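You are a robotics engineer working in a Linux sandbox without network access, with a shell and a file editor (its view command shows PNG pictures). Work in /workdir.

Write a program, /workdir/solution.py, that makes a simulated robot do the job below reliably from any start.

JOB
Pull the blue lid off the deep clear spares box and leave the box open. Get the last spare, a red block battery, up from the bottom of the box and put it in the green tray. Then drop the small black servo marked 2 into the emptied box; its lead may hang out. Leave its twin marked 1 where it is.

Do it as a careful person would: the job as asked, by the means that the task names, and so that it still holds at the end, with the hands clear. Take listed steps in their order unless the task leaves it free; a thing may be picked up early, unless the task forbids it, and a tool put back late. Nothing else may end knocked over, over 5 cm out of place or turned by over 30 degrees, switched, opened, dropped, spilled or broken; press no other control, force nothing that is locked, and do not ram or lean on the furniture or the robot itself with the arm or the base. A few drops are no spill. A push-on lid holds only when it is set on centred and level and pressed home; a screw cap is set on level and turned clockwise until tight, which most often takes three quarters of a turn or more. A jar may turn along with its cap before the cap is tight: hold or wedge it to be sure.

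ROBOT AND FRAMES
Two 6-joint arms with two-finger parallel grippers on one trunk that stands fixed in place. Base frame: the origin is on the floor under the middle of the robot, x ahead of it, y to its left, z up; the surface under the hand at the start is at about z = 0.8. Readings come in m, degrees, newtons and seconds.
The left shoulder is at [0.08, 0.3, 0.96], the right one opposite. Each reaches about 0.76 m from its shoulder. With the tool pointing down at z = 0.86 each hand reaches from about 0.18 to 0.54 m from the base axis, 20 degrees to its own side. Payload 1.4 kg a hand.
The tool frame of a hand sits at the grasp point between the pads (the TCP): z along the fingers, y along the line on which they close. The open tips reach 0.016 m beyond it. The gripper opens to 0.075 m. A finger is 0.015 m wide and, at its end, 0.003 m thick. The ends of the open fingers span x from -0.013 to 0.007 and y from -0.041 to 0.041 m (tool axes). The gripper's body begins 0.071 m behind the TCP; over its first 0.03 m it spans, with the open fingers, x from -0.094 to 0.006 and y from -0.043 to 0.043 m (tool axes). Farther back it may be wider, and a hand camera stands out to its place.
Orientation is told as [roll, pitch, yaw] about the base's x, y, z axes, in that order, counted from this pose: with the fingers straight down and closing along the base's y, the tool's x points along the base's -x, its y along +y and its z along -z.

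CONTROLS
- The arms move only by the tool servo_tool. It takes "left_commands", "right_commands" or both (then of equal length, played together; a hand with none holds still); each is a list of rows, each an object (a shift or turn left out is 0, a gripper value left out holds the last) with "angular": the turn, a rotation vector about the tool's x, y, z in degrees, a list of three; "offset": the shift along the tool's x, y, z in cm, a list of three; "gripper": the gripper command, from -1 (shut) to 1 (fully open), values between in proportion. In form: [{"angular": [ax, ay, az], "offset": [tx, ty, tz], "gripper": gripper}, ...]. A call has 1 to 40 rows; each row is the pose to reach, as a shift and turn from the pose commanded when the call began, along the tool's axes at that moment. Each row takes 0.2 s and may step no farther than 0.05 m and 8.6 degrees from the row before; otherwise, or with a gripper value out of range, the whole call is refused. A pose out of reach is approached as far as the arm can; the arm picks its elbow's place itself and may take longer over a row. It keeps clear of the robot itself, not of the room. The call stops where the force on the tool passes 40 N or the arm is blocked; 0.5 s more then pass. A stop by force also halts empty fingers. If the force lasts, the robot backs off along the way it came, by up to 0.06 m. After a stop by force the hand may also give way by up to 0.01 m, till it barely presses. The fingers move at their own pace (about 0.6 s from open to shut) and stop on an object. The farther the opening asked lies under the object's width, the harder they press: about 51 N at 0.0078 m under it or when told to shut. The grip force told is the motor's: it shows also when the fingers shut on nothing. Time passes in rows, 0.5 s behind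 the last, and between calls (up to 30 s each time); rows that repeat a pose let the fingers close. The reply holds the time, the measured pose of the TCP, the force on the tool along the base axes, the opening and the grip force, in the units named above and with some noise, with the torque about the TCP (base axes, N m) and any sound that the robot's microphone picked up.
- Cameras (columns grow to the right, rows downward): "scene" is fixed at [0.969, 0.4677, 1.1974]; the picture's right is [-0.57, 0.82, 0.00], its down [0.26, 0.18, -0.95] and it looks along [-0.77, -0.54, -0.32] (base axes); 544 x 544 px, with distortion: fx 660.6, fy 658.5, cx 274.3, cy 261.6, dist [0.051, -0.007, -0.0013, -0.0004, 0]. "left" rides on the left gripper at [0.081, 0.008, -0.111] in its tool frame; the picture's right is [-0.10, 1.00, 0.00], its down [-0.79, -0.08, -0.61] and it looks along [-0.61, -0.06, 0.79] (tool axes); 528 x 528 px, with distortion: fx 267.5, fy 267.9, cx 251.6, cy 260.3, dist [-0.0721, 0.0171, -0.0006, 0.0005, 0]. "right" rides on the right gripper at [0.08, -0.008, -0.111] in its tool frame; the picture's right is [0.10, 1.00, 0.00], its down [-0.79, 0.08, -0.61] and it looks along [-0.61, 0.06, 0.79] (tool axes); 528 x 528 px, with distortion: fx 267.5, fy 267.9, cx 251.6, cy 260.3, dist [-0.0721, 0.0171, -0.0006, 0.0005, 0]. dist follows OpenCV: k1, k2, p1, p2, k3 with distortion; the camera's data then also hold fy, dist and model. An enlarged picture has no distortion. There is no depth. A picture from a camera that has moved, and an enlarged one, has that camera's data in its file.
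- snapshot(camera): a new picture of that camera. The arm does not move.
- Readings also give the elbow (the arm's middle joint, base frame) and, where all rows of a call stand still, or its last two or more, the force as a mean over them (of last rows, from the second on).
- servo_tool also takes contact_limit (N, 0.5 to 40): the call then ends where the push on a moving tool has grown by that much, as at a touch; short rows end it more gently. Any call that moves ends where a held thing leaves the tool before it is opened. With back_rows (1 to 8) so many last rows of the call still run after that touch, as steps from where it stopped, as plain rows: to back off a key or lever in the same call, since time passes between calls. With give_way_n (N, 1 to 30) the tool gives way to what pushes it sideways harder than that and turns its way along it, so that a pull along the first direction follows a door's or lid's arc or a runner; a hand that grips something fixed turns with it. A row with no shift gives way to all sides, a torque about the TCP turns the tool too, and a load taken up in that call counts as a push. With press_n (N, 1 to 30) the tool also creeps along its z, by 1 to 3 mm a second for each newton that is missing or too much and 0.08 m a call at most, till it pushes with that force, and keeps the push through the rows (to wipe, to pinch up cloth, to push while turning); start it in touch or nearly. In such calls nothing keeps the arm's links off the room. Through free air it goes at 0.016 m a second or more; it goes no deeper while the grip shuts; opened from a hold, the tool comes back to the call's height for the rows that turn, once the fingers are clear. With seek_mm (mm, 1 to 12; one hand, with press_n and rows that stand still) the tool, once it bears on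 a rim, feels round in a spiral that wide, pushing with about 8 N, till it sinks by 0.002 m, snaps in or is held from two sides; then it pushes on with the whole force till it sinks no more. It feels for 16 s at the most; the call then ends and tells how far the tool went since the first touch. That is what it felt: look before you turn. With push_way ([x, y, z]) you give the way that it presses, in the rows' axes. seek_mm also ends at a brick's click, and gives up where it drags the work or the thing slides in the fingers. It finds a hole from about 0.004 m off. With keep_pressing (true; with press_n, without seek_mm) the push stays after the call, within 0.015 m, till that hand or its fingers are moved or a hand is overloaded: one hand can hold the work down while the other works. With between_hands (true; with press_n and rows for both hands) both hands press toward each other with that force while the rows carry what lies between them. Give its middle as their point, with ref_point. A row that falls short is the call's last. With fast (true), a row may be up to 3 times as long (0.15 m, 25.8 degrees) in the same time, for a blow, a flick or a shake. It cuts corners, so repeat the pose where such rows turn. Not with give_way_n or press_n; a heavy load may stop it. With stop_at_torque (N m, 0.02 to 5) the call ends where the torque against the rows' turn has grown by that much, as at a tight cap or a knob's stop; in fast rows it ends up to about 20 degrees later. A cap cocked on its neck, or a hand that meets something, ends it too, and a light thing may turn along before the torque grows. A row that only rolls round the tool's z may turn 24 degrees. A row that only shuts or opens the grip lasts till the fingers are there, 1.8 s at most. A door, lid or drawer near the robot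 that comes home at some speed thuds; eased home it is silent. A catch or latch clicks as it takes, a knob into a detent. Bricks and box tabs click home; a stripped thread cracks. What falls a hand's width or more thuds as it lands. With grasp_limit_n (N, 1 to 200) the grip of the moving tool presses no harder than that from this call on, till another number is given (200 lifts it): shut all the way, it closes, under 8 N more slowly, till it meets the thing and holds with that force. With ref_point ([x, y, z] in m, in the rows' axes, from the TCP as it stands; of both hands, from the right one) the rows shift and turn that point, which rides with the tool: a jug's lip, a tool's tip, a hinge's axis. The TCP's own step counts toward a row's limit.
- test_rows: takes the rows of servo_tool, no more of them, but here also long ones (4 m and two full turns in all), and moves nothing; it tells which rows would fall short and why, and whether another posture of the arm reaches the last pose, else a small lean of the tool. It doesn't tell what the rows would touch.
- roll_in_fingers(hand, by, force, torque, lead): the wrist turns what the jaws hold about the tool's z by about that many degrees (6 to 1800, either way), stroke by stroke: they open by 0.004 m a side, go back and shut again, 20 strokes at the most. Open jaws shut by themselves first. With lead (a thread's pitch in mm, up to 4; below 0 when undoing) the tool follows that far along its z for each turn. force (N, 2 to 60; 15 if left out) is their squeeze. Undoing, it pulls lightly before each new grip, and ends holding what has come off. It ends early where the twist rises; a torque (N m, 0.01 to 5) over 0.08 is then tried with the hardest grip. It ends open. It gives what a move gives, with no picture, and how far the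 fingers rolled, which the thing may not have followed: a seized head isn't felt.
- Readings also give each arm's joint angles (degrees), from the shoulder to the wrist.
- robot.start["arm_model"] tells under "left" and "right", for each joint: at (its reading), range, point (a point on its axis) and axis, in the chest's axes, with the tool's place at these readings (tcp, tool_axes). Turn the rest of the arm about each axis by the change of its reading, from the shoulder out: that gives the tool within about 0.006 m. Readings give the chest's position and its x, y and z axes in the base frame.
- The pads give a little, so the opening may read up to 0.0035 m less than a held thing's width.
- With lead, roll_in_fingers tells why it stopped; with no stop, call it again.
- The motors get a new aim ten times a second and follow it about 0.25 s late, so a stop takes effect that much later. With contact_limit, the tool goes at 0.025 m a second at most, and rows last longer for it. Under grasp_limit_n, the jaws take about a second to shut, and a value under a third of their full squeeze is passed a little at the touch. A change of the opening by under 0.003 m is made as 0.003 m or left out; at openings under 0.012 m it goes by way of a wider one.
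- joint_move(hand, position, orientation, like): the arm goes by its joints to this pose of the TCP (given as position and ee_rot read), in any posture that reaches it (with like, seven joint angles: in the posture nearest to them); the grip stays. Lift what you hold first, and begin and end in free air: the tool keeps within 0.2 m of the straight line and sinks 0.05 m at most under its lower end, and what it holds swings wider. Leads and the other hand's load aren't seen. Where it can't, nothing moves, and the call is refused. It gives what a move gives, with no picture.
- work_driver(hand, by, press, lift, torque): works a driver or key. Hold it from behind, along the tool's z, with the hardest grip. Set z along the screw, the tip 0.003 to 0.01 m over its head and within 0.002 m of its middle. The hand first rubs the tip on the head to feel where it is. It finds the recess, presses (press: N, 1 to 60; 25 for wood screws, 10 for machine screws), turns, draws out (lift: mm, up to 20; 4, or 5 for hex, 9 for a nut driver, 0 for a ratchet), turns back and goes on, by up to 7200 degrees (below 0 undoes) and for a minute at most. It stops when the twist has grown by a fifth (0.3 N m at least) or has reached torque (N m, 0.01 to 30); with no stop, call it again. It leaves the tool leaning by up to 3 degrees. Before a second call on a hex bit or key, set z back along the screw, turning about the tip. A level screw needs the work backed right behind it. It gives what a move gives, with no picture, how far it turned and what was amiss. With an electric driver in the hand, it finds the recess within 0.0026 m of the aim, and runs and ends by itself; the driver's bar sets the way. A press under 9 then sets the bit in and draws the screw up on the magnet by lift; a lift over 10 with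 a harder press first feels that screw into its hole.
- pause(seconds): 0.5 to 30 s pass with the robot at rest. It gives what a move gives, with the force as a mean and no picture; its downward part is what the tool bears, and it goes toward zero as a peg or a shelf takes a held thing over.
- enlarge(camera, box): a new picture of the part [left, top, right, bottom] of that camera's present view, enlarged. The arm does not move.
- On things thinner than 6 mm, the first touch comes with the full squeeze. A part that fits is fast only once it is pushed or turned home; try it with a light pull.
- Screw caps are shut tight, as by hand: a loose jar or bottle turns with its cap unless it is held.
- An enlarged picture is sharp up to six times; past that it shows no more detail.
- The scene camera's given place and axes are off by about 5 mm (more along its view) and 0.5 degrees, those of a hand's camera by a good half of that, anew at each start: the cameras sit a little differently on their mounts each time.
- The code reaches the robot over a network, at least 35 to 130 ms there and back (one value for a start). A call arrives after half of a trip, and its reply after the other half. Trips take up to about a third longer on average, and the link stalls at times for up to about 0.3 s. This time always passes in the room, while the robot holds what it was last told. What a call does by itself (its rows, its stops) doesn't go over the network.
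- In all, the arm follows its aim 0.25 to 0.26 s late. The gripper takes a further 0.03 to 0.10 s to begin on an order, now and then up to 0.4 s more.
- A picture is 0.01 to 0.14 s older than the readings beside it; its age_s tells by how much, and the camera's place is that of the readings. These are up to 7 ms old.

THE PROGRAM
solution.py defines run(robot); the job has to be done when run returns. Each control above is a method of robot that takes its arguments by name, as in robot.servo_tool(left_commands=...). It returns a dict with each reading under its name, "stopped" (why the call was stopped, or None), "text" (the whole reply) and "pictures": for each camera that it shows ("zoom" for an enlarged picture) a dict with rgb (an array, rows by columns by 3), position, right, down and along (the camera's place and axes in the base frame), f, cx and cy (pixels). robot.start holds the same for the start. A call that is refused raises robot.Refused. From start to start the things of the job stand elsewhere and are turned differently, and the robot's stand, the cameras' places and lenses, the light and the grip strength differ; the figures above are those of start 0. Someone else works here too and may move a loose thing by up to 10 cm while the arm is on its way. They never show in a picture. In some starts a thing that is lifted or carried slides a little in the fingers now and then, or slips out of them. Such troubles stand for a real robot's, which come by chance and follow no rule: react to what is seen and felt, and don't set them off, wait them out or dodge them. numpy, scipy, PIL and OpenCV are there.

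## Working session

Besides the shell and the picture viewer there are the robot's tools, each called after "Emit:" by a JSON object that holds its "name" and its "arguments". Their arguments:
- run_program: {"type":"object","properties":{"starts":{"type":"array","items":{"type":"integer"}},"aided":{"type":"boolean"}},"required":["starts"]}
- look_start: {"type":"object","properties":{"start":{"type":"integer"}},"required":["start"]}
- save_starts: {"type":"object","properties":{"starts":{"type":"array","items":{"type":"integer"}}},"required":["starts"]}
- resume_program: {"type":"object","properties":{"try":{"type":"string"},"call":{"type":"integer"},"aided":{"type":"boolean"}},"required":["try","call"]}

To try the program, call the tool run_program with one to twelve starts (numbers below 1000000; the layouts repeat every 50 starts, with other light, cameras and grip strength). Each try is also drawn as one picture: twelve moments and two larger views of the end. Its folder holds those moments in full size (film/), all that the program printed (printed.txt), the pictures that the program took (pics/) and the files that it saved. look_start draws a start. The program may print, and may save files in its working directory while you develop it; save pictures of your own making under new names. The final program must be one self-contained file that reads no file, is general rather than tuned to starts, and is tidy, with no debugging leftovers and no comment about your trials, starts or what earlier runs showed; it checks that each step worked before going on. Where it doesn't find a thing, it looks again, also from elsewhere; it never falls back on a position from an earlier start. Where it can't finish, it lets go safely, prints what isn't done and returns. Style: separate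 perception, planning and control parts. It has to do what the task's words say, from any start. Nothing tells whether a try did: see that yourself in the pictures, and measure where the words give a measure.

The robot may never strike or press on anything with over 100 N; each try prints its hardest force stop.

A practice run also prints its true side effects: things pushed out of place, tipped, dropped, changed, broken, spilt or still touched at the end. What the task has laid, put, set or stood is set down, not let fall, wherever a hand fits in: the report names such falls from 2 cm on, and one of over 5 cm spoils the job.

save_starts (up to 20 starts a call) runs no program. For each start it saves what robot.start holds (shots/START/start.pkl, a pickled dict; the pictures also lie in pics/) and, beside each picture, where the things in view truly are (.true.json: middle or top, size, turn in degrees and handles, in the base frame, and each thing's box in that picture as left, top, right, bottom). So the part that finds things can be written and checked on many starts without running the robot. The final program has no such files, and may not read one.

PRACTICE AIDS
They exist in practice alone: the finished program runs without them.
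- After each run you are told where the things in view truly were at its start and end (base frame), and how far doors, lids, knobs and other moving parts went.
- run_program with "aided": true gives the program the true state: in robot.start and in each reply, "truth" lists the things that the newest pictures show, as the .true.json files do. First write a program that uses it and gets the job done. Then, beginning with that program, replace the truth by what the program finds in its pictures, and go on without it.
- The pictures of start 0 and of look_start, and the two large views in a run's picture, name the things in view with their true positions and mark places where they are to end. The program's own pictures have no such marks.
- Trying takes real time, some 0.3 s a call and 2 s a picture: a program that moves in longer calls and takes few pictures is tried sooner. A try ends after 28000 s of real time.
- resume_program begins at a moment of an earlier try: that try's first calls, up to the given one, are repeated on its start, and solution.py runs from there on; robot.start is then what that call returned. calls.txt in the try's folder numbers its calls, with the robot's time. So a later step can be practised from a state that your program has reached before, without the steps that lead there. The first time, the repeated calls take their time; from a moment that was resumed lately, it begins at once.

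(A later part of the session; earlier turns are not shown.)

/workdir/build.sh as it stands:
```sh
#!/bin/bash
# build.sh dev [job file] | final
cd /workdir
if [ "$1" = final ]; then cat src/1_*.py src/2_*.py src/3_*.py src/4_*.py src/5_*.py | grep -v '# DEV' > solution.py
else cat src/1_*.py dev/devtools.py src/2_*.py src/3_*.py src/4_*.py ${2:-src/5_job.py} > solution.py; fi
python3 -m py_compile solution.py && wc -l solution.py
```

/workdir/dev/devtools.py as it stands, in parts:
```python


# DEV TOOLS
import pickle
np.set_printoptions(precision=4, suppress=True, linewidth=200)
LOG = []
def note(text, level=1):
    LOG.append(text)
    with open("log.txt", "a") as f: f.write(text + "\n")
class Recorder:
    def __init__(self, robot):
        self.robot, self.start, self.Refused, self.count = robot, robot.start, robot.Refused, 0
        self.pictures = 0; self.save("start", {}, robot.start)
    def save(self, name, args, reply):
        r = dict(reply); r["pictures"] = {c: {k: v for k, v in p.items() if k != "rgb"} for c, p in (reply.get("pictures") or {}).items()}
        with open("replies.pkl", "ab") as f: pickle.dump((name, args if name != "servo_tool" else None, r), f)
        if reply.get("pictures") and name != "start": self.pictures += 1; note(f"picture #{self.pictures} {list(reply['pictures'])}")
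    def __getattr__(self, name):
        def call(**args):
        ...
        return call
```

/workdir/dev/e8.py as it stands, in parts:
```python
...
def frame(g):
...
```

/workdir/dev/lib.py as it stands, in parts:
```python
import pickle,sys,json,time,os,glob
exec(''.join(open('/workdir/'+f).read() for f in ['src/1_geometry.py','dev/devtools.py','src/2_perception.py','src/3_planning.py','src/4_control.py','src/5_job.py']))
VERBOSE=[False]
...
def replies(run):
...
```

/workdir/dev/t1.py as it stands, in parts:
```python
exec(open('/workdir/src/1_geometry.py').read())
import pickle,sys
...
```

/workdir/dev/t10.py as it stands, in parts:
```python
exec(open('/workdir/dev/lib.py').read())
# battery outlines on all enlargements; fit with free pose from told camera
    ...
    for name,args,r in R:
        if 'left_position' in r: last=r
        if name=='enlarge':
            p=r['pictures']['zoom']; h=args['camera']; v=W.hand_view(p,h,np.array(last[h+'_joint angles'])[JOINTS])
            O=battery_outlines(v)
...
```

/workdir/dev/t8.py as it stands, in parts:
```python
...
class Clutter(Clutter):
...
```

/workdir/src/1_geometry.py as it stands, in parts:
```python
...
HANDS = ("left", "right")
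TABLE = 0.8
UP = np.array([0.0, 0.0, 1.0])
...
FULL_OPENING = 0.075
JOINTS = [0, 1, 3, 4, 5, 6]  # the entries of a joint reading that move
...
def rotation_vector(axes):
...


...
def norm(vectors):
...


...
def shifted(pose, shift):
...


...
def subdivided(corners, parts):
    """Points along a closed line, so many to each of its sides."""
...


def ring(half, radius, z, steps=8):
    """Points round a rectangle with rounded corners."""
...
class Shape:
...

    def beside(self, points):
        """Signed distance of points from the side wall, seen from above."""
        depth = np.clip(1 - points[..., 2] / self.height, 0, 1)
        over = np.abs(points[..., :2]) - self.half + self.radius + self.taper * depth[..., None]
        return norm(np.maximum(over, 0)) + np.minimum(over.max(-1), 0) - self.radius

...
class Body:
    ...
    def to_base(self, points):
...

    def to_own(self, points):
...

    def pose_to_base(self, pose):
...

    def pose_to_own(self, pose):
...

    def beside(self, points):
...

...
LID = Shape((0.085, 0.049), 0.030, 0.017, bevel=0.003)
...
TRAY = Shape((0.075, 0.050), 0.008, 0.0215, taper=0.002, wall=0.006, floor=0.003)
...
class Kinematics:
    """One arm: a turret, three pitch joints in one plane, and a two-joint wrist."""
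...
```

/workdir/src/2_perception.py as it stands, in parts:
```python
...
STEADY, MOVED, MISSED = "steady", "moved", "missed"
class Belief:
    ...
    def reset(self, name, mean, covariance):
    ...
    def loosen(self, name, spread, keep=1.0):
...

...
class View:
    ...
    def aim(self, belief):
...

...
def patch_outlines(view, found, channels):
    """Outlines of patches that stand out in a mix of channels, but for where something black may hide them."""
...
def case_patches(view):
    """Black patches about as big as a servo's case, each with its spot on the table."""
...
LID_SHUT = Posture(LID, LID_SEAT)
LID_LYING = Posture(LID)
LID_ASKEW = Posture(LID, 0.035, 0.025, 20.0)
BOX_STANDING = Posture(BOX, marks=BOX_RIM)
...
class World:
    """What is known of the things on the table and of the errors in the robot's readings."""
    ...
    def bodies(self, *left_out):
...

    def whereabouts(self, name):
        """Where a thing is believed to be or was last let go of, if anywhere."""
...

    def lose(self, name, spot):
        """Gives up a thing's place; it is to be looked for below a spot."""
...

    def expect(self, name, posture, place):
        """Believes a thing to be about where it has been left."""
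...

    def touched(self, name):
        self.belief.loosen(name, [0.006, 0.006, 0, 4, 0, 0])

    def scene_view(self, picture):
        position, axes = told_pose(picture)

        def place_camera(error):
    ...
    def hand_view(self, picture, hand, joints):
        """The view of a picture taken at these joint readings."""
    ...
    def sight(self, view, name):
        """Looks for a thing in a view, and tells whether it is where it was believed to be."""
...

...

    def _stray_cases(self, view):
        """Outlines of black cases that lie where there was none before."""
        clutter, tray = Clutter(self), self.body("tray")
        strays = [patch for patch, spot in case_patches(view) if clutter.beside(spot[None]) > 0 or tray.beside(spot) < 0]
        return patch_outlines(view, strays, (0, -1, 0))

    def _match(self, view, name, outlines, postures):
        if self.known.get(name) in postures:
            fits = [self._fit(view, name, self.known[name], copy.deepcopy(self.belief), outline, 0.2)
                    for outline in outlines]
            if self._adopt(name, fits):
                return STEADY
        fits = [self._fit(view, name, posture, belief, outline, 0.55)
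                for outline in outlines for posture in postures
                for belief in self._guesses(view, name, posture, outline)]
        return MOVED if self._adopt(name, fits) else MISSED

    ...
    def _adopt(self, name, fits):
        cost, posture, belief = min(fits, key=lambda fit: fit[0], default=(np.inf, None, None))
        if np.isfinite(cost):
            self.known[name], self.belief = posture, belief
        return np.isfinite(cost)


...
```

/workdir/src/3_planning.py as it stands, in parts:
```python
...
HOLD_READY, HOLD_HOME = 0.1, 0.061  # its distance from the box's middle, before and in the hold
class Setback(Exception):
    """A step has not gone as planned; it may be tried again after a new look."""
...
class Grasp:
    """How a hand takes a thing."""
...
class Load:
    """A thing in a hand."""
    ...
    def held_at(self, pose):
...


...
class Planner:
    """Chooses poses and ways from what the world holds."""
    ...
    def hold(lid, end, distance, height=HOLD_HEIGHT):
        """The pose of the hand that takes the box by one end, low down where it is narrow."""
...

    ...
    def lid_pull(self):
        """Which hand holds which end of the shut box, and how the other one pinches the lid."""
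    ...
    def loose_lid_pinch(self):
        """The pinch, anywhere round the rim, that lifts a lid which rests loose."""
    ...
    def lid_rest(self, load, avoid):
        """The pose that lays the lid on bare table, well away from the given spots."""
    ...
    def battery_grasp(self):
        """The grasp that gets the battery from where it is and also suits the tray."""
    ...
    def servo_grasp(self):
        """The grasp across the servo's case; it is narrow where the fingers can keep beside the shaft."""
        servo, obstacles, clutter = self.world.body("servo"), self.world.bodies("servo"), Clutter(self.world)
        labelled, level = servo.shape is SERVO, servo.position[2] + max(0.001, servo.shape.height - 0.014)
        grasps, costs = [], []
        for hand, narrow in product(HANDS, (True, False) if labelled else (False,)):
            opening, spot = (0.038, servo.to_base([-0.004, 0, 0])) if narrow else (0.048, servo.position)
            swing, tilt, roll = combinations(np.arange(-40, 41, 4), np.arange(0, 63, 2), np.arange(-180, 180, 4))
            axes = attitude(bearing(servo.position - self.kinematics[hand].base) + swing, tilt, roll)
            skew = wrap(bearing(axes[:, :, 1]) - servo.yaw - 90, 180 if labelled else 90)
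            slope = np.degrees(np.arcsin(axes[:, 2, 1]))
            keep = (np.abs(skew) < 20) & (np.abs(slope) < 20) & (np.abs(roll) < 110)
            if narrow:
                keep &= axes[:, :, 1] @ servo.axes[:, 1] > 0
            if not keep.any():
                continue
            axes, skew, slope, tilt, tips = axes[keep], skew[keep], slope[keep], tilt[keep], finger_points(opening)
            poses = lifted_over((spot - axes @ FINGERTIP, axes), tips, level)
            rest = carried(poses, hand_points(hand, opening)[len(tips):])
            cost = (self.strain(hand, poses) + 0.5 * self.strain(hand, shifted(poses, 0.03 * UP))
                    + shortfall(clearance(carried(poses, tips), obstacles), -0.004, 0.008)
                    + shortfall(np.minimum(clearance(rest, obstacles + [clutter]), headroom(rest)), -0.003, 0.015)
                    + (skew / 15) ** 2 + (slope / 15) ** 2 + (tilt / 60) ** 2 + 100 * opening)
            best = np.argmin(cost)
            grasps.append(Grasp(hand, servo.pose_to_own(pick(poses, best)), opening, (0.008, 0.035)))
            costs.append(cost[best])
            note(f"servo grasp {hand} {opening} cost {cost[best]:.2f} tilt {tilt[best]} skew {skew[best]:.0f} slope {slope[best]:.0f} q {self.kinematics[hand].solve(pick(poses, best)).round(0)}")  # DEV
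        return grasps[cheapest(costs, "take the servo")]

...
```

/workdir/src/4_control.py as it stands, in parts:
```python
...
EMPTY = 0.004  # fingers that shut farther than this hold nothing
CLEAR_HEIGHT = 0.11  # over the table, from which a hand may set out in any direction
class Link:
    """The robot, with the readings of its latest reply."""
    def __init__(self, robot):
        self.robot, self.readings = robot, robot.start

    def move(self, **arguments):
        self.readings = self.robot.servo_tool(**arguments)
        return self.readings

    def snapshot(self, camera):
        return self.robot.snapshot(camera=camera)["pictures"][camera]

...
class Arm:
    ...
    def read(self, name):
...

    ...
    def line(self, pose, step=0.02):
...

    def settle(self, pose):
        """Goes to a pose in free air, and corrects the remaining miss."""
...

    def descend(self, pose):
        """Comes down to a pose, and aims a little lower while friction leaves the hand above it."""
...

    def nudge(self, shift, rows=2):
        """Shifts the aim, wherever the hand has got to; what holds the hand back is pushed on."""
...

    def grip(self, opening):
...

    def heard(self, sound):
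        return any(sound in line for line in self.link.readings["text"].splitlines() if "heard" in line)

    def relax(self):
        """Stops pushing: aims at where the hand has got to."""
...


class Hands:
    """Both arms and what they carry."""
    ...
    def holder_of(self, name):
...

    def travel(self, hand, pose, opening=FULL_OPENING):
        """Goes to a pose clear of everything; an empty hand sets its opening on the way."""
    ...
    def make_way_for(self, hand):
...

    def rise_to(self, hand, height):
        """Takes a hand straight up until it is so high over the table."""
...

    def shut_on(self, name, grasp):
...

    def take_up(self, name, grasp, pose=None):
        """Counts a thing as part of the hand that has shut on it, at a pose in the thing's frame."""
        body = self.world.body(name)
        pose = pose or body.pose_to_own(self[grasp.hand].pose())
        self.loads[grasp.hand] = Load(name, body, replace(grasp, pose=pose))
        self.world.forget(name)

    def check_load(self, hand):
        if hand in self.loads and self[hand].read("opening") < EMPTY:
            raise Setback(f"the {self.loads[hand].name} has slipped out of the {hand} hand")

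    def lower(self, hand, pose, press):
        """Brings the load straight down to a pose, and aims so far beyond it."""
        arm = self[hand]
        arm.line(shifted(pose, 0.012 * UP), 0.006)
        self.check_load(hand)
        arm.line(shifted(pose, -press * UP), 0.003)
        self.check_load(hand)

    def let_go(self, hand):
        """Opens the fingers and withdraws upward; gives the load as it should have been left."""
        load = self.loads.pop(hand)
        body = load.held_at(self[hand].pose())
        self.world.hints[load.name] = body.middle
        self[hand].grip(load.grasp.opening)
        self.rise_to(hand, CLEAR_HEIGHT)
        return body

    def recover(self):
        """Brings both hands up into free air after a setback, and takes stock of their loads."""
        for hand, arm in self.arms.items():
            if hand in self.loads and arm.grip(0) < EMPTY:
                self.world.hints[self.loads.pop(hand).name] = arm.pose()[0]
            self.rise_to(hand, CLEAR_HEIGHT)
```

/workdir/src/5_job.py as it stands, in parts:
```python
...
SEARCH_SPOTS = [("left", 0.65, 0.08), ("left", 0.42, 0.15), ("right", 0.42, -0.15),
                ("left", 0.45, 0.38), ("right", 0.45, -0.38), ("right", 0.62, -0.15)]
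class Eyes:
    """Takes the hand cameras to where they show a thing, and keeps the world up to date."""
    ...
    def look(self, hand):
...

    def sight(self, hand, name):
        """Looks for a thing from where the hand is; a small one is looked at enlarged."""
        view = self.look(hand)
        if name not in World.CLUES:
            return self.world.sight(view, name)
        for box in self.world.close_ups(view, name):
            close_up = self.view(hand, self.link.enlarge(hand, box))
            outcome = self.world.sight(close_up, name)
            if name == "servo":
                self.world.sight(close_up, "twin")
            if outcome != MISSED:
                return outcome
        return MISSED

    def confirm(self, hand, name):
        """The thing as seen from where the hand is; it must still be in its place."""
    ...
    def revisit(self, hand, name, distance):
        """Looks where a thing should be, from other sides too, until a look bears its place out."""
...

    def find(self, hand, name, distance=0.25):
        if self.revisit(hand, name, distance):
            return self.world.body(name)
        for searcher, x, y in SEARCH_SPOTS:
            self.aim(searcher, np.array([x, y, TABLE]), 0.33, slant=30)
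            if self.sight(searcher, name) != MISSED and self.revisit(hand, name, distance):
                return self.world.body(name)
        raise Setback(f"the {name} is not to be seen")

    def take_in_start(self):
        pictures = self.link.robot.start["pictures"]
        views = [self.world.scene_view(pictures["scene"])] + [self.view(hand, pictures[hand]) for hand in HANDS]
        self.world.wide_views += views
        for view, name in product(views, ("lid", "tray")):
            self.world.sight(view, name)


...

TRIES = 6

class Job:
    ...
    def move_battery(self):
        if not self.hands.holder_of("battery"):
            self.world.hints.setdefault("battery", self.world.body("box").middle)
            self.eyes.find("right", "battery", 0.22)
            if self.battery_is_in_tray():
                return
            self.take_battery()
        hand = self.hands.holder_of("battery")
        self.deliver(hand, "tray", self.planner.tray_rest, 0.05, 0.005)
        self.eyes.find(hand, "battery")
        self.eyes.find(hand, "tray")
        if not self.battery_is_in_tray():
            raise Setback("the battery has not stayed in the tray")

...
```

```bash
cd /workdir && cat > dev/edit.py <<'E'
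G,P,L,C,J=['/workdir/src/'+f for f in ('1_geometry.py','2_perception.py','3_planning.py','4_control.py','5_job.py')]
def sub(path, old, new, count=1):
    s=open(path).read(); assert s.count(old)>=1, (path, old)
    assert count!=1 or s.count(old)==1, ('many', old)
    open(path,'w').write(s.replace(old,new))
def between(path, first, last, new):
    s=open(path).read(); a=s.index(first); b=s.index(last,a) if last else len(s)
    open(path,'w').write(s[:a]+new+s[b:])
E
python3 - <<'E'
exec(open('dev/edit.py').read())
sub(L,'np.arange(0, 63, 2), np.arange(-180, 180, 4))','np.arange(0, 63, 2), np.arange(-90, 91, 4))')
sub(L,' & (np.abs(roll) < 110)','')
sub(C,'''        self.robot, self.readings = robot, robot.start

    def move(self, **arguments):
        self.readings = self.robot.servo_tool(**arguments)
        return self.readings
''','''        self.robot, self.readings, self.sounds = robot, robot.start, []

    def move(self, **arguments):
        self.readings = self.robot.servo_tool(**arguments)
        self.sounds += [line for line in self.readings["text"].splitlines() if "heard" in line]
        return self.readings

    def has_heard(self, sound):
        return any(sound in line for line in self.sounds)
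''')
sub(C,'''    def heard(self, sound):
        return any(sound in line for line in self.link.readings["text"].splitlines() if "heard" in line)

''','')
between(C,'    def take_up(',None,'''    def take_up(self, name, grasp, pose=None):
        """Counts a thing as part of the hand that has shut on it, at a pose in the thing's frame."""
        body = self.world.body(name)
        pose = pose or body.pose_to_own(self[grasp.hand].pose())
        self.loads[grasp.hand] = Load(name, body, replace(grasp, pose=pose))
        self.world.lose(name, body.middle)

    def check_load(self, hand):
        """Follows a load's way; one that has slipped out is somewhere below the last stretch."""
        if hand not in self.loads:
            return
        name, spot = self.loads[hand].name, self.loads[hand].held_at(self[hand].pose()).middle
        if self[hand].read("opening") < EMPTY:
            self.world.lose(self.loads.pop(hand).name, (self.world.hints[name] + spot) / 2)
            raise Setback(f"the {name} has slipped out of the {hand} hand")
        self.world.lose(name, spot)

    def lower(self, hand, pose, press):
        """Brings the load straight down to a pose, and aims so far beyond it."""
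        arm = self[hand]
        arm.line(shifted(pose, 0.012 * UP), 0.006)
        self.check_load(hand)
        arm.line(shifted(pose, -press * UP), 0.003)
        self.check_load(hand)

    def let_go(self, hand):
        """Opens the fingers and withdraws upward; gives the load as it should have been left."""
        load = self.loads.pop(hand)
        body = load.held_at(self[hand].pose())
        self[hand].grip(load.grasp.opening)
        self.rise_to(hand, CLEAR_HEIGHT)
        return body

    def recover(self):
        """Brings both hands up into free air after a setback, with their loads held fast."""
        for hand in HANDS:
            if hand in self.loads:
                self[hand].grip(0)
            with suppress(Setback):
                self.rise_to(hand, CLEAR_HEIGHT)
''')

sub(J,'''            outcome = self.world.sight(close_up, name)
            if name == "servo":
                self.world.sight(close_up, "twin")
            if outcome''','''            outcome = self.world.sight(close_up, name)
            if name == "servo":
                self.world.sight(close_up, "twin")
            if outcome''')
between(J,'    def find(self','    def take_in_start','''    def find(self, hand, name, distance=0.25):
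        """A thing as borne out by a hand's camera; if need be, both hands search the table."""
        if self.revisit(hand, name, distance):
            return self.world.body(name)
        for searcher, x, y in SEARCH_SPOTS:
            self.aim(searcher, np.array([x, y, TABLE]), 0.33, slant=30)
            if self.sight(searcher, name) != MISSED and self.revisit(hand, name, distance):
                return self.world.body(name)
        if name == "servo" and name in self.world.hints:
            self.world.lose(name, self.world.whereabouts(name))
        raise Setback(f"the {name} is not to be seen")

''')
between(J,'TRIES = 6',None,'''TRIES = 8


class Job:
    def __init__(self, robot):
        self.link = Link(robot)
        self.world = World(robot.start, {hand: Kinematics(robot.start, hand) for hand in HANDS})
        self.planner = Planner(self.world)
        self.hands = Hands(self.link, self.world, self.planner)
        self.eyes = Eyes(self.link, self.world, self.planner, self.hands)
        self.lid_is_loose, self.hidden_from_above = False, set()
        self.troubles = (Setback, robot.Refused)

    def persist(self, step, tries=TRIES):
        """Repeats a step until it has seen its own success; tells whether it has."""
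        for _ in range(tries):
            try:
                step()
                return True
            except self.troubles as trouble:
                print(f"Setback: {trouble}.")
                note(f"SETBACK {trouble}")  # DEV
            with suppress(*self.troubles):
                self.hands.recover()
        return False

    def survey(self):
        """Finds the things of the job, and with them how far the arms' readings are off."""
        self.eyes.take_in_start()
        for hand in HANDS:
            self.hands.rise_to(hand, 0.16)
        self.eyes.aim("left", np.array([0.45, 0.35, TABLE]), 0.33)
        self.eyes.sight("left", "tray")
        self.eyes.find("left", "tray")
        self.eyes.find("left", "servo")
        self.eyes.aim("left", self.eyes.find("left", "lid", 0.3).middle, 0.25, -30, 50)
        self.eyes.sight("left", "lid")

    def approach(self, name, grasp, offset, back=0.0):
        """Hovers over a thing, looks at it once more, and gives the pose that grasps it.

        A thing that does not show from there is looked for afresh; if it was only hidden
        behind the fingers, the earlier looks have to do.
        """
        before = self.world.body(name)
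        hover = before.pose_to_base(grasp.pose)
        self.hands.travel(grasp.hand, shifted(hover, offset - back * hover[1][:, 2]), grasp.opening)
        if self.eyes.sight(grasp.hand, name) == MISSED and name not in self.hidden_from_above:
            self.hidden_from_above.add(name)
            raise Setback(f"the {name} does not show under the hand")
        after = self.world.body(name)
        if after.shape != before.shape or norm(after.middle - before.middle) > 0.015 \\
                or norm(rotation_vector(before.axes.T @ after.axes)) > 10:
            raise Setback(f"the {name} is no longer where it was")
        return after.pose_to_base(grasp.pose)

    def deliver(self, hand, vessel, plan, up, press):
        """Carries the load over a vessel, looks that it is still there, lowers the load and lets go."""
        load = self.hands.loads[hand]
        self.hands.travel(hand, shifted(plan(load), up * UP))
        if self.eyes.sight(hand, vessel) != STEADY:
            self.eyes.find(hand, vessel)
            self.hands.travel(hand, shifted(plan(load), up * UP))
        self.hands.lower(hand, plan(load), press)
        self.eyes.look(hand)  # DEV
        self.hands.let_go(hand)

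    # The lid

    def open_box(self):
        if not self.lid_is_loose:
            self.pull_lid()
        self.move_lid_until(self.lid_is_off_box)
        self.eyes.find("right", "box")

    def lid_is_off_box(self):
        return self.world.body("box").beside(self.world.body("lid").to_base(LID.face())).min() > -0.012

    def lid_is_aside(self):
        """Whether the lid lies flat on the table, on none of the other things."""
        lid = self.world.body("lid")
        return lid.to_base(LID.face())[:, 2].max() < TABLE + LID.height + 0.01 and all(
            body.beside(lid.to_base(LID.face())).min() > 0 for body in self.world.bodies("lid"))

    def put_lid_aside(self):
        self.move_lid_until(self.lid_is_aside)

    def move_lid_until(self, is_done):
        """Lays the loose lid down, again if need be, until a look at it shows what is wanted."""
        for _ in range(3):
            if self.hands.holder_of("lid"):
                self.lay_lid(self.hands.holder_of("lid"))
            self.eyes.find_with_nearer_hand("lid")
            if is_done():
                return
            self.lift_loose_lid()
        raise Setback("the lid does not stay where it is laid")

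    def pull_lid(self):
        """One hand holds the box while the other pulls the lid off and lays it down."""
        lid = self.eyes.find("right", "lid")
        holder, end, pinch = self.planner.lid_pull()
        note(f"pull plan {holder, end, pinch.hand}")  # DEV
        self.hands.make_way_for(holder)
        self.hands.travel(holder, self.planner.hold(lid, end, HOLD_READY + 0.01, 0.13))
        self.hands[holder].settle(self.planner.hold(self.eyes.confirm(holder, "lid"), end, HOLD_READY, 0.03))
        try:
            self.hold_box(holder, end)
            self.pinch_lid(pinch, 0.007)
            self.pop_lid(holder, pinch)
            self.lay_lid(pinch.hand)
        finally:
            self.leave_box(holder)

    def hold_box(self, hand, end):
        """Slides the open fingers along the sides of the box, which they only just span, and shuts them."""
        arm = self.hands[hand]
        for distances in ((0.088, 0.08), (0.074, 0.068, 0.063, HOLD_HOME - 0.004)):
            lid = self.eyes.confirm(hand, "lid")
            for distance in distances:
                arm.line(self.planner.hold(lid, end, distance), 0.003)
            self.world.touched("lid")
        along, across, _ = self.eyes.confirm(hand, "lid").to_own(arm.pose()[0])
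        note(f"hold {end * along:.4f} {across:.4f}")  # DEV
        if end * along > HOLD_HOME + 0.0018 or abs(across) > 0.0011:
            raise Setback("the fingers have not got round the box")
        self.hands.shut_on("lid", Grasp(hand, arm.pose(), FULL_OPENING, (0.06, FULL_OPENING)))
        arm.relax()
        self.world.touched("lid")
        self.world.expect("box", BOX_STANDING, self.eyes.confirm(hand, "lid").place)

    def pinch_lid(self, pinch, press):
        arm, normal = self.hands[pinch.hand], self.world.body("lid").axes[:, 2]
        pose = self.approach("lid", pinch, 0.02 * normal, 0.035)
        arm.settle(shifted(pose, 0.013 * normal))
        arm.line(shifted(pose, -press * normal), 0.003)
        self.hands.shut_on("lid", pinch)

    def pop_lid(self, holder, pinch):
        """Pulls upward, harder step by step, until the lid gives."""
        arm = self.hands[pinch.hand]
        free = arm.pose()[0][2] + 0.025
        for _ in range(22):
            if arm.read("opening") < EMPTY or self.hands[holder].read("opening") < 0.06:
                break
            arm.nudge(0.004 * UP)
            if self.link.has_heard("pop") or arm.pose()[0][2] > free and arm.read("opening") > EMPTY:
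                self.lid_is_loose, self.world.postures["lid"] = True, [LID_SHUT, LID_LYING, LID_ASKEW]
                self.hands.take_up("lid", pinch, pinch.pose)
                arm.nudge(0.02 * UP, 5)
                self.hands.check_load(pinch.hand)
                return
        arm.relax()
        arm.grip(pinch.opening)
        self.world.touched("lid")
        raise Setback("the lid has not come off")

    def lift_loose_lid(self):
        pinch = self.planner.loose_lid_pinch()
        self.hands.make_way_for(pinch.hand)
        self.pinch_lid(pinch, 0.002)
        self.hands.take_up("lid", pinch, pinch.pose)
        self.hands.rise_to(pinch.hand, self.hands[pinch.hand].pose()[0][2] - TABLE + 0.05)

    def lay_lid(self, hand):
        box, servo = self.world.body("box"), self.world.whereabouts("servo")
        rest = self.planner.lid_rest(self.hands.loads[hand], [servo, (servo + box.position) / 2])
        note(f"lid rest {rest[0]}")  # DEV
        self.hands.travel(hand, shifted(rest, 0.03 * UP))
        self.hands.lower(hand, rest, 0.005)
        self.world.expect("lid", LID_LYING, self.hands.let_go(hand).place)

    def leave_box(self, hand):
        """Draws the open fingers off the box, low down where they have play."""
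        arm = self.hands[hand]
        arm.grip(FULL_OPENING)
        pose = shifted(arm.pose(), -0.002 * UP)
        outward = -pose[1][:, 2] * [1, 1, 0]
        arm.line(pose)
        arm.line(shifted(pose, 0.012 * outward / norm(outward)), 0.002)
        arm.line(shifted(pose, 0.05 * outward / norm(outward) + 0.004 * UP), 0.005)
        self.hands.rise_to(hand, CLEAR_HEIGHT)
        self.world.touched("box")

    # The battery

    def move_battery(self):
        if not self.hands.holder_of("battery"):
            self.world.hints.setdefault("battery", self.world.body("box").middle)
            self.eyes.find_with_nearer_hand("battery", 0.22)
            if self.battery_is_in_tray():
                return
            self.take_battery()
        hand = self.hands.holder_of("battery")
        self.deliver(hand, "tray", self.planner.tray_rest, 0.05, 0.005)
        self.eyes.find(hand, "battery")
        self.eyes.find(hand, "tray")
        if not self.battery_is_in_tray():
            raise Setback("the battery has not stayed in the tray")

    def battery_is_in_tray(self):
        return self.world.body("tray").beside(self.world.body("battery").middle) < -TRAY.wall

    def take_battery(self):
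        grasp = self.planner.battery_grasp()
        note(f"battery grasp {grasp.hand} {grasp.opening}")  # DEV
        before = self.world.body("battery")
        if self.eyes.find(grasp.hand, "battery", 0.22).shape != before.shape:
            raise Setback("the battery lies otherwise than it seemed")
        pose = self.approach("battery", grasp, 0.055 * UP)
        self.hands[grasp.hand].settle(shifted(pose, 0.04 * UP))
        self.hands[grasp.hand].descend(pose)
        self.hands.shut_on("battery", grasp)
        self.hands.take_up("battery", grasp)
        self.hands.rise_to(grasp.hand, CLEAR_HEIGHT)

    # The servo

    def move_servo(self):
        if not self.hands.holder_of("servo"):
            self.eyes.find("left", "box")
            if "servo" in self.world.hints and self.servo_is_in_box():
                return
            self.take_servo()
        hand = self.hands.holder_of("servo")
        self.deliver(hand, "box", self.planner.box_drop, 0.09, 0)
        if not self.servo_is_in_box():
            raise Setback("the servo has not stayed in the box")

    def servo_is_in_box(self):
        box = self.eyes.find_with_nearer_hand("box", 0.22)
        spots = [spot for _, spot in case_patches(self.world.wide_views[-1].aim(self.world.belief))]
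        note(f"cases {np.array(spots)}")  # DEV
        return any(box.beside(spot) < 0 for spot in spots)

    def take_servo(self):
        self.eyes.find_with_nearer_hand("servo", 0.22)
        grasp = self.planner.servo_grasp()
        self.hands.make_way_for(grasp.hand)
        pose = self.approach("servo", grasp, 0.045 * UP, 0.015)
        self.hands[grasp.hand].settle(shifted(pose, 0.016 * UP))
        self.hands[grasp.hand].descend(shifted(pose, -0.001 * UP))
        self.hands.shut_on("servo", grasp)
        self.hands.take_up("servo", grasp)
        self.hands.rise_to(grasp.hand, CLEAR_HEIGHT)
        self.eyes.look(grasp.hand)  # DEV

    # The end

    def withdraw(self):
        """Puts back whatever is still held, and takes both hands clear."""
        for hand, load in list(self.hands.loads.items()):
            pose = load.body.pose_to_base(load.grasp.pose)
            self.hands.make_way_for(hand)
            self.hands.travel(hand, shifted(pose, 0.06 * UP))
            self.hands.lower(hand, pose, 0)
            self.hands.let_go(hand)
        self.hands.make_way_for(None)


def run(robot):
    robot = Recorder(robot)  # DEV
    job = Job(robot)
    steps = [(job.survey, "finding the things"), (job.open_box, "opening the box"),
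             (job.move_battery, "putting the battery in the tray"), (job.move_servo, "putting servo 2 in the box")]
    while steps and job.persist(steps[0][0]):
        steps.pop(0)
    job.persist(job.withdraw)
    print("Not done: " + ", ".join(what for _, what in steps) + "." if steps else "The job is done.")
''')
E
```

```text
(no output)
```

```bash
cd /workdir && python3 - <<'E'
exec(open('dev/edit.py').read())
sub(G,'''    def beside(self, points):
        """Signed distance of points from the side wall''','''    def face(self):
        """Points all over the top."""
        edge = subdivided(ring(self.half, self.radius, self.height, 3), 3)
        return np.vstack([edge * [share, share, 1] for share in np.linspace(0, 1, 6)])

    def beside(self, points):
        """Signed distance of points from the side wall''')
sub(P,'''    def touched(self, name):
        self.belief.loosen(name, [0.006, 0.006, 0, 4, 0, 0])
''','''    def touched(self, name):
        """Allows for a thing having been pushed; the servo may even have rolled over."""
        self.belief.loosen(name, [0.006, 0.006, 0, 4, 0, 0])
        if name == "servo":
            self.lose(name, self.body(name).middle)
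''')
between(P,'    def _stray_cases','    def _match','''    def _stray_cases(self, view):
        """Outlines of black cases where the servo was lost or where there was none before."""
        clutter, tray, hint = Clutter(self), self.body("tray"), self.hints["servo"]
        strays = [patch for patch, spot in case_patches(view)
                  if norm(spot - hint) < 0.025 or clutter.beside(spot[None]) > 0 or tray.beside(spot) < 0]
        return patch_outlines(view, strays, (0, -1, 0))

''')
sub(J,'''        if name == "servo" and name in self.world.hints:
            self.world.lose(name, self.world.whereabouts(name))
''','')
between(J,'    def open_box(self):','    def pull_lid','''    def open_box(self):
        if not self.lid_is_loose:
            self.pull_lid()
        if not self.persist(self.put_lid_aside, 4) and self.lid_is_in_the_way():
            raise Setback("the lid is still in the way")
        self.eyes.find("right", "box")

    def lid_is_in_the_way(self):
        if "lid" not in self.world.known:
            return bool(self.hands.holder_of("lid"))
        return self.world.body("box").beside(self.world.body("lid").to_base(LID.face())).min() < -0.012

    def put_lid_aside(self):
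        if not self.hands.holder_of("lid"):
            if self.lid_is_aside():
                return
            self.lift_loose_lid()
        self.lay_lid(self.hands.holder_of("lid"))
        if not self.lid_is_aside():
            raise Setback("the lid does not lie flat on the table")

    def lid_is_aside(self):
        """Looks whether the lid lies flat on the table, on none of the other things."""
        hand = "left" if self.world.whereabouts("lid")[1] > 0 else "right"
        face = self.eyes.find(hand, "lid").to_base(LID.face())
        self.world.sight(self.world.wide_views[-1], "tray")
        return (face[:, 2].max() < TABLE + LID.height + 0.01
                and all(body.beside(face).min() > 0 for body in self.world.bodies("lid")))

''')
sub(J,'''            self.eyes.find_with_nearer_hand("battery", 0.22)
''','''            self.eyes.find("right", "battery", 0.22)
''')
between(J,'    def take_battery','        pose = self.approach("battery"','''    def take_battery(self):
        self.eyes.find(self.planner.battery_grasp().hand, "battery", 0.22)
        grasp = self.planner.battery_grasp()
        note(f"battery grasp {grasp.hand} {grasp.opening}")  # DEV
''')
between(J,'    def move_servo','        pose = self.approach("servo"','''    def move_servo(self):
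        if not self.hands.holder_of("servo"):
            if self.servo_is_in_box("left"):
                return
            self.take_servo()
        self.deliver(self.hands.holder_of("servo"), "box", self.planner.box_drop, 0.09, 0)
        if not self.servo_is_in_box("right"):
            raise Setback("the servo has not stayed in the box")

    def servo_is_in_box(self, hand):
        """Looks for the servo's case in the box, and failing that for the servo wherever it is."""
        box = self.eyes.find(hand, "box", 0.22)
        spots = [spot for _, spot in case_patches(self.world.wide_views[-1].aim(self.world.belief))]
        note(f"cases {np.array(spots)}")  # DEV
        if "servo" in self.world.hints and any(box.beside(spot) < 0 for spot in spots):
            return True
        return box.beside(self.eyes.find("left", "servo", 0.22).middle) < 0

    def take_servo(self):
        grasp = self.planner.servo_grasp()
''')
sub(J,'''        before = self.world.body(name)
        hover = before.pose_to_base(grasp.pose)
''','''        before = self.world.body(name)
        hover = before.pose_to_base(grasp.pose)
        if not self.holding_box:
            self.hands.make_way_for(grasp.hand)
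''')
sub(J,'''        if not self.holding_box:
            self.hands.make_way_for(grasp.hand)
''','')
sub(J,'''        pose = self.approach("battery", grasp''','''        self.hands.make_way_for(grasp.hand)
        pose = self.approach("battery", grasp''')
sub(J,'''        pose = self.approach("servo", grasp''','''        self.hands.make_way_for(grasp.hand)
        pose = self.approach("servo", grasp''')
sub(J,'''        load = self.hands.loads[hand]
        self.hands.travel(hand, shifted(plan(load), up * UP))
        if self.eyes.sight(hand, vessel) != STEADY:''','''        load = self.hands.loads[hand]
        self.hands.make_way_for(hand)
        self.hands.travel(hand, shifted(plan(load), up * UP))
        if self.eyes.sight(hand, vessel) != STEADY:''')
sub(P,'''        if np.isfinite(cost):
            self.known''','''        if np.isfinite(cost):
            if name in self.known and norm(belief[name][:3] - self.belief[name][:3]) > 0.012: note(f"SHIFT {name} {self.belief[name].round(3)} -> {belief[name].round(3)}")  # DEV
            self.known''')
E
sed -i 's/W.forget(\([^)]*\))/W.known.pop(\1)/g' dev/t8.py
./build.sh dev && python3 dev/t8.py 0 2 13 8 && python3 dev/t10.py 026_start19 026_start2 026_start4 026_start33
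cat > dev/t11.py <<'E'
exec(open('/workdir/dev/lib.py').read())
# case patches in the last picture of runs
for run in sys.argv[1:]:
    R=replies(run); S=R[0][2]; W=World(S,{h:Kinematics(S,h) for h in HANDS}); last=S; V=[]
    for h in HANDS: W.belief.reset(h,[0,2.5,-3,3,0,0],np.eye(6)*.3)
    for name,args,r in R:
        if 'left_position' in r: last=r
        if name=='snapshot': h=args['camera']; V.append(W.hand_view(r['pictures'][h],h,np.array(last[h+'_joint angles'])[JOINTS]))
    v=V[-1].aim(W.belief); W.sight(v,'box'); t=time.time()
    print(run,[(round(float(W.body('box').beside(s)),3),int(p.sum())) for p,s in case_patches(v)],round(time.time()-t,2))
E
python3 dev/t11.py 026_start2 026_start4 026_start6 026_start8 026_start11 026_start33 024_start0 024_start1
```

```text
1767 solution.py
0 r tilt 20 hd 90 op 0.038 [0.141 | left 0.038 cost 4.26 tilt 38.0 skew 2 slope 1 q [ 22.  65.  48.  30.  82. -13.] | cost 0.35 along -0.015 0.008 fall 0.006 heading 0.0 tilt 30.0 room 0.0132 0.5 2.6s
2 r tilt 15 hd -0 op 0.046 [0.236 | left 0.038 cost 6.50 tilt 58.0 skew 3 slope 12 q [ 20.  77.  36.  10.  83. -19.] | cost 0.74 along -0.015 0.008 fall 0.016 heading -15.0 tilt 40.0 room 0.0107 0.5 2.6s
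13 r tilt 25 hd 90 op 0.038 [0.510 | left 0.038 cost 4.49 tilt 46.0 skew -0 slope 1 q [ 15.  67.  46.  23.  73. -19.] | cost 0.21 along 0.000 0.008 fall 0.006 heading 0.0 tilt 30.0 room 0.0143 0.5 2.5s
8 l tilt 50 hd -90 op 0.038 [1.244 | left 0.038 cost 5.66 tilt 56.0 skew 7 slope 5 q [ 14.  73.  42.  10.  78. -14.] | cost 0.34 along -0.015 0.008 fall 0.006 heading 0.0 tilt 35.0 room 0.0130 0.5 2.4s
026_start19 0.08 0.16 0.19 0.30 0.11 0.12 0.20
026_start2 0.09 0.16 0.10 0.25 0.26 0.26 0.17
026_start4 0.09 0.10 0.09 0.17 0.24 0.24 0.20!
026_start33 0.09 0.08 0.10 0.11 0.11 0.19 0.10
026_start2 [(-0.019, 1177), (0.293, 75), (0.302, 63)] 0.02
026_start4 [(-0.027, 1092), (0.336, 69)] 0.02
026_start6 [(-0.038, 569)] 0.02
026_start8 [(-0.035, 1041)] 0.02Traceback (most recent call last):
  File "/workdir/dev/t11.py", line 10, in <module>
    print(run,[(round(float(W.body('box').beside(s)),3),int(p.sum())) for p,s in case_patches(v)],round(time.time()-t,2))
                            ~~~~~~^^^^^^^
  File "<string>", line 779, in body
KeyError: 'box'
```

```bash
cd /workdir && sed -i 's/np.eye(6)\*.3/np.eye(6)*2/; s/v=V\[-1\].aim(W.belief); W.sight(v,.box.)/v=V[-1].aim(W.belief); LOG.clear(); print(W.sight(v,"box"),LOG)/' dev/t11.py && python3 dev/t11.py 026_start11 026_start33 024_start0 024_start1; tail -12 runs/026_start11/log.txt | cut -c1-150; grep -c . /dev/null; wc -l src/*.py
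```

```text
moved ['box score 0.66', 'fit box right n=77 misfit=0.69 surprise=2.9 share=0.75 h=0.061 [ 0.4305 -0.0871  0.8    88.5064  0.0084  0.0076]']
026_start11 [(-0.032, 780)] 0.02
moved ['box score 0.93', 'fit box right n=94 misfit=0.29 surprise=1.6 share=0.75 h=0.061 [ 0.3865 -0.1883  0.8    92.5756  0.003   0.0078]']
026_start33 [(-0.03, 1018)] 0.02
moved ['box score 0.90', 'fit box right n=91 misfit=0.30 surprise=3.9 share=0.75 h=0.061 [ 0.3886 -0.136   0.8    95.829   0.0098  0.0102]']
024_start0 [(-0.031, 680)] 0.02
moved ['box score 0.86', 'fit box right n=92 misfit=0.21 surprise=2.2 share=1.00 h=0.061 [ 0.4189 -0.1903  0.8    87.7034  0.0039 -0.0103]']
024_start1 [(-0.019, 945), (0.174, 274), (0.326, 52)] 0.02
242.0 l [ 0.4325 -0.0916  0.8278] F=[2.9, -3.2, 1.5] op=0.0269 gf=58.1 q=[ 50.  55.  60.  46. 113.  46.]  
picture #50 ['left']
244.1 l [ 0.4327 -0.0915  0.8289] F=[1.0, 0.0, 0.6] op=0.0378 gf=0.1 q=[ 50.  55.  60.  46. 113.  46.]  
247.1 l [ 0.4332 -0.0906  0.9074] F=[-3.5, 4.4, -2.2] op=0.0378 gf=0.0 q=[ 50.  54.  44.  63. 113.  46.]  
252.9 l [0.331  0.4202 0.9714] F=[7.0, 1.3, 2.0] op=0.0749 gf=0.0 q=[-24.   5. 101.  65.  89.  -3.]  
257.3 r [ 0.44   -0.0833  0.935 ] F=[-3.4, -3.6, -2.2] op=0.0749 gf=0.0 q=[29. 34. 70. 63. 89.  1.]  
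picture #51 ['right']
box score 0.83
fit box right n=82 misfit=0.60 surprise=1.4 share=0.69 h=0.061 [ 0.4329 -0.0921  0.8001 91.1203 -0.0147 -0.0588]
lumps [[ 0.4382 -0.0947  0.81  ]
 [ 0.726   0.0927  0.81  ]]
262.2 r [ 0.3278 -0.4207  0.9704] F=[1.9, 0.4, 1.5] op=0.0749 gf=0.0 q=[-25.   6. 100.  66.  88.  -4.]  
0
  306 src/1_geometry.py
  607 src/2_perception.py
  268 src/3_planning.py
  215 src/4_control.py
  350 src/5_job.py
 1746 total
```

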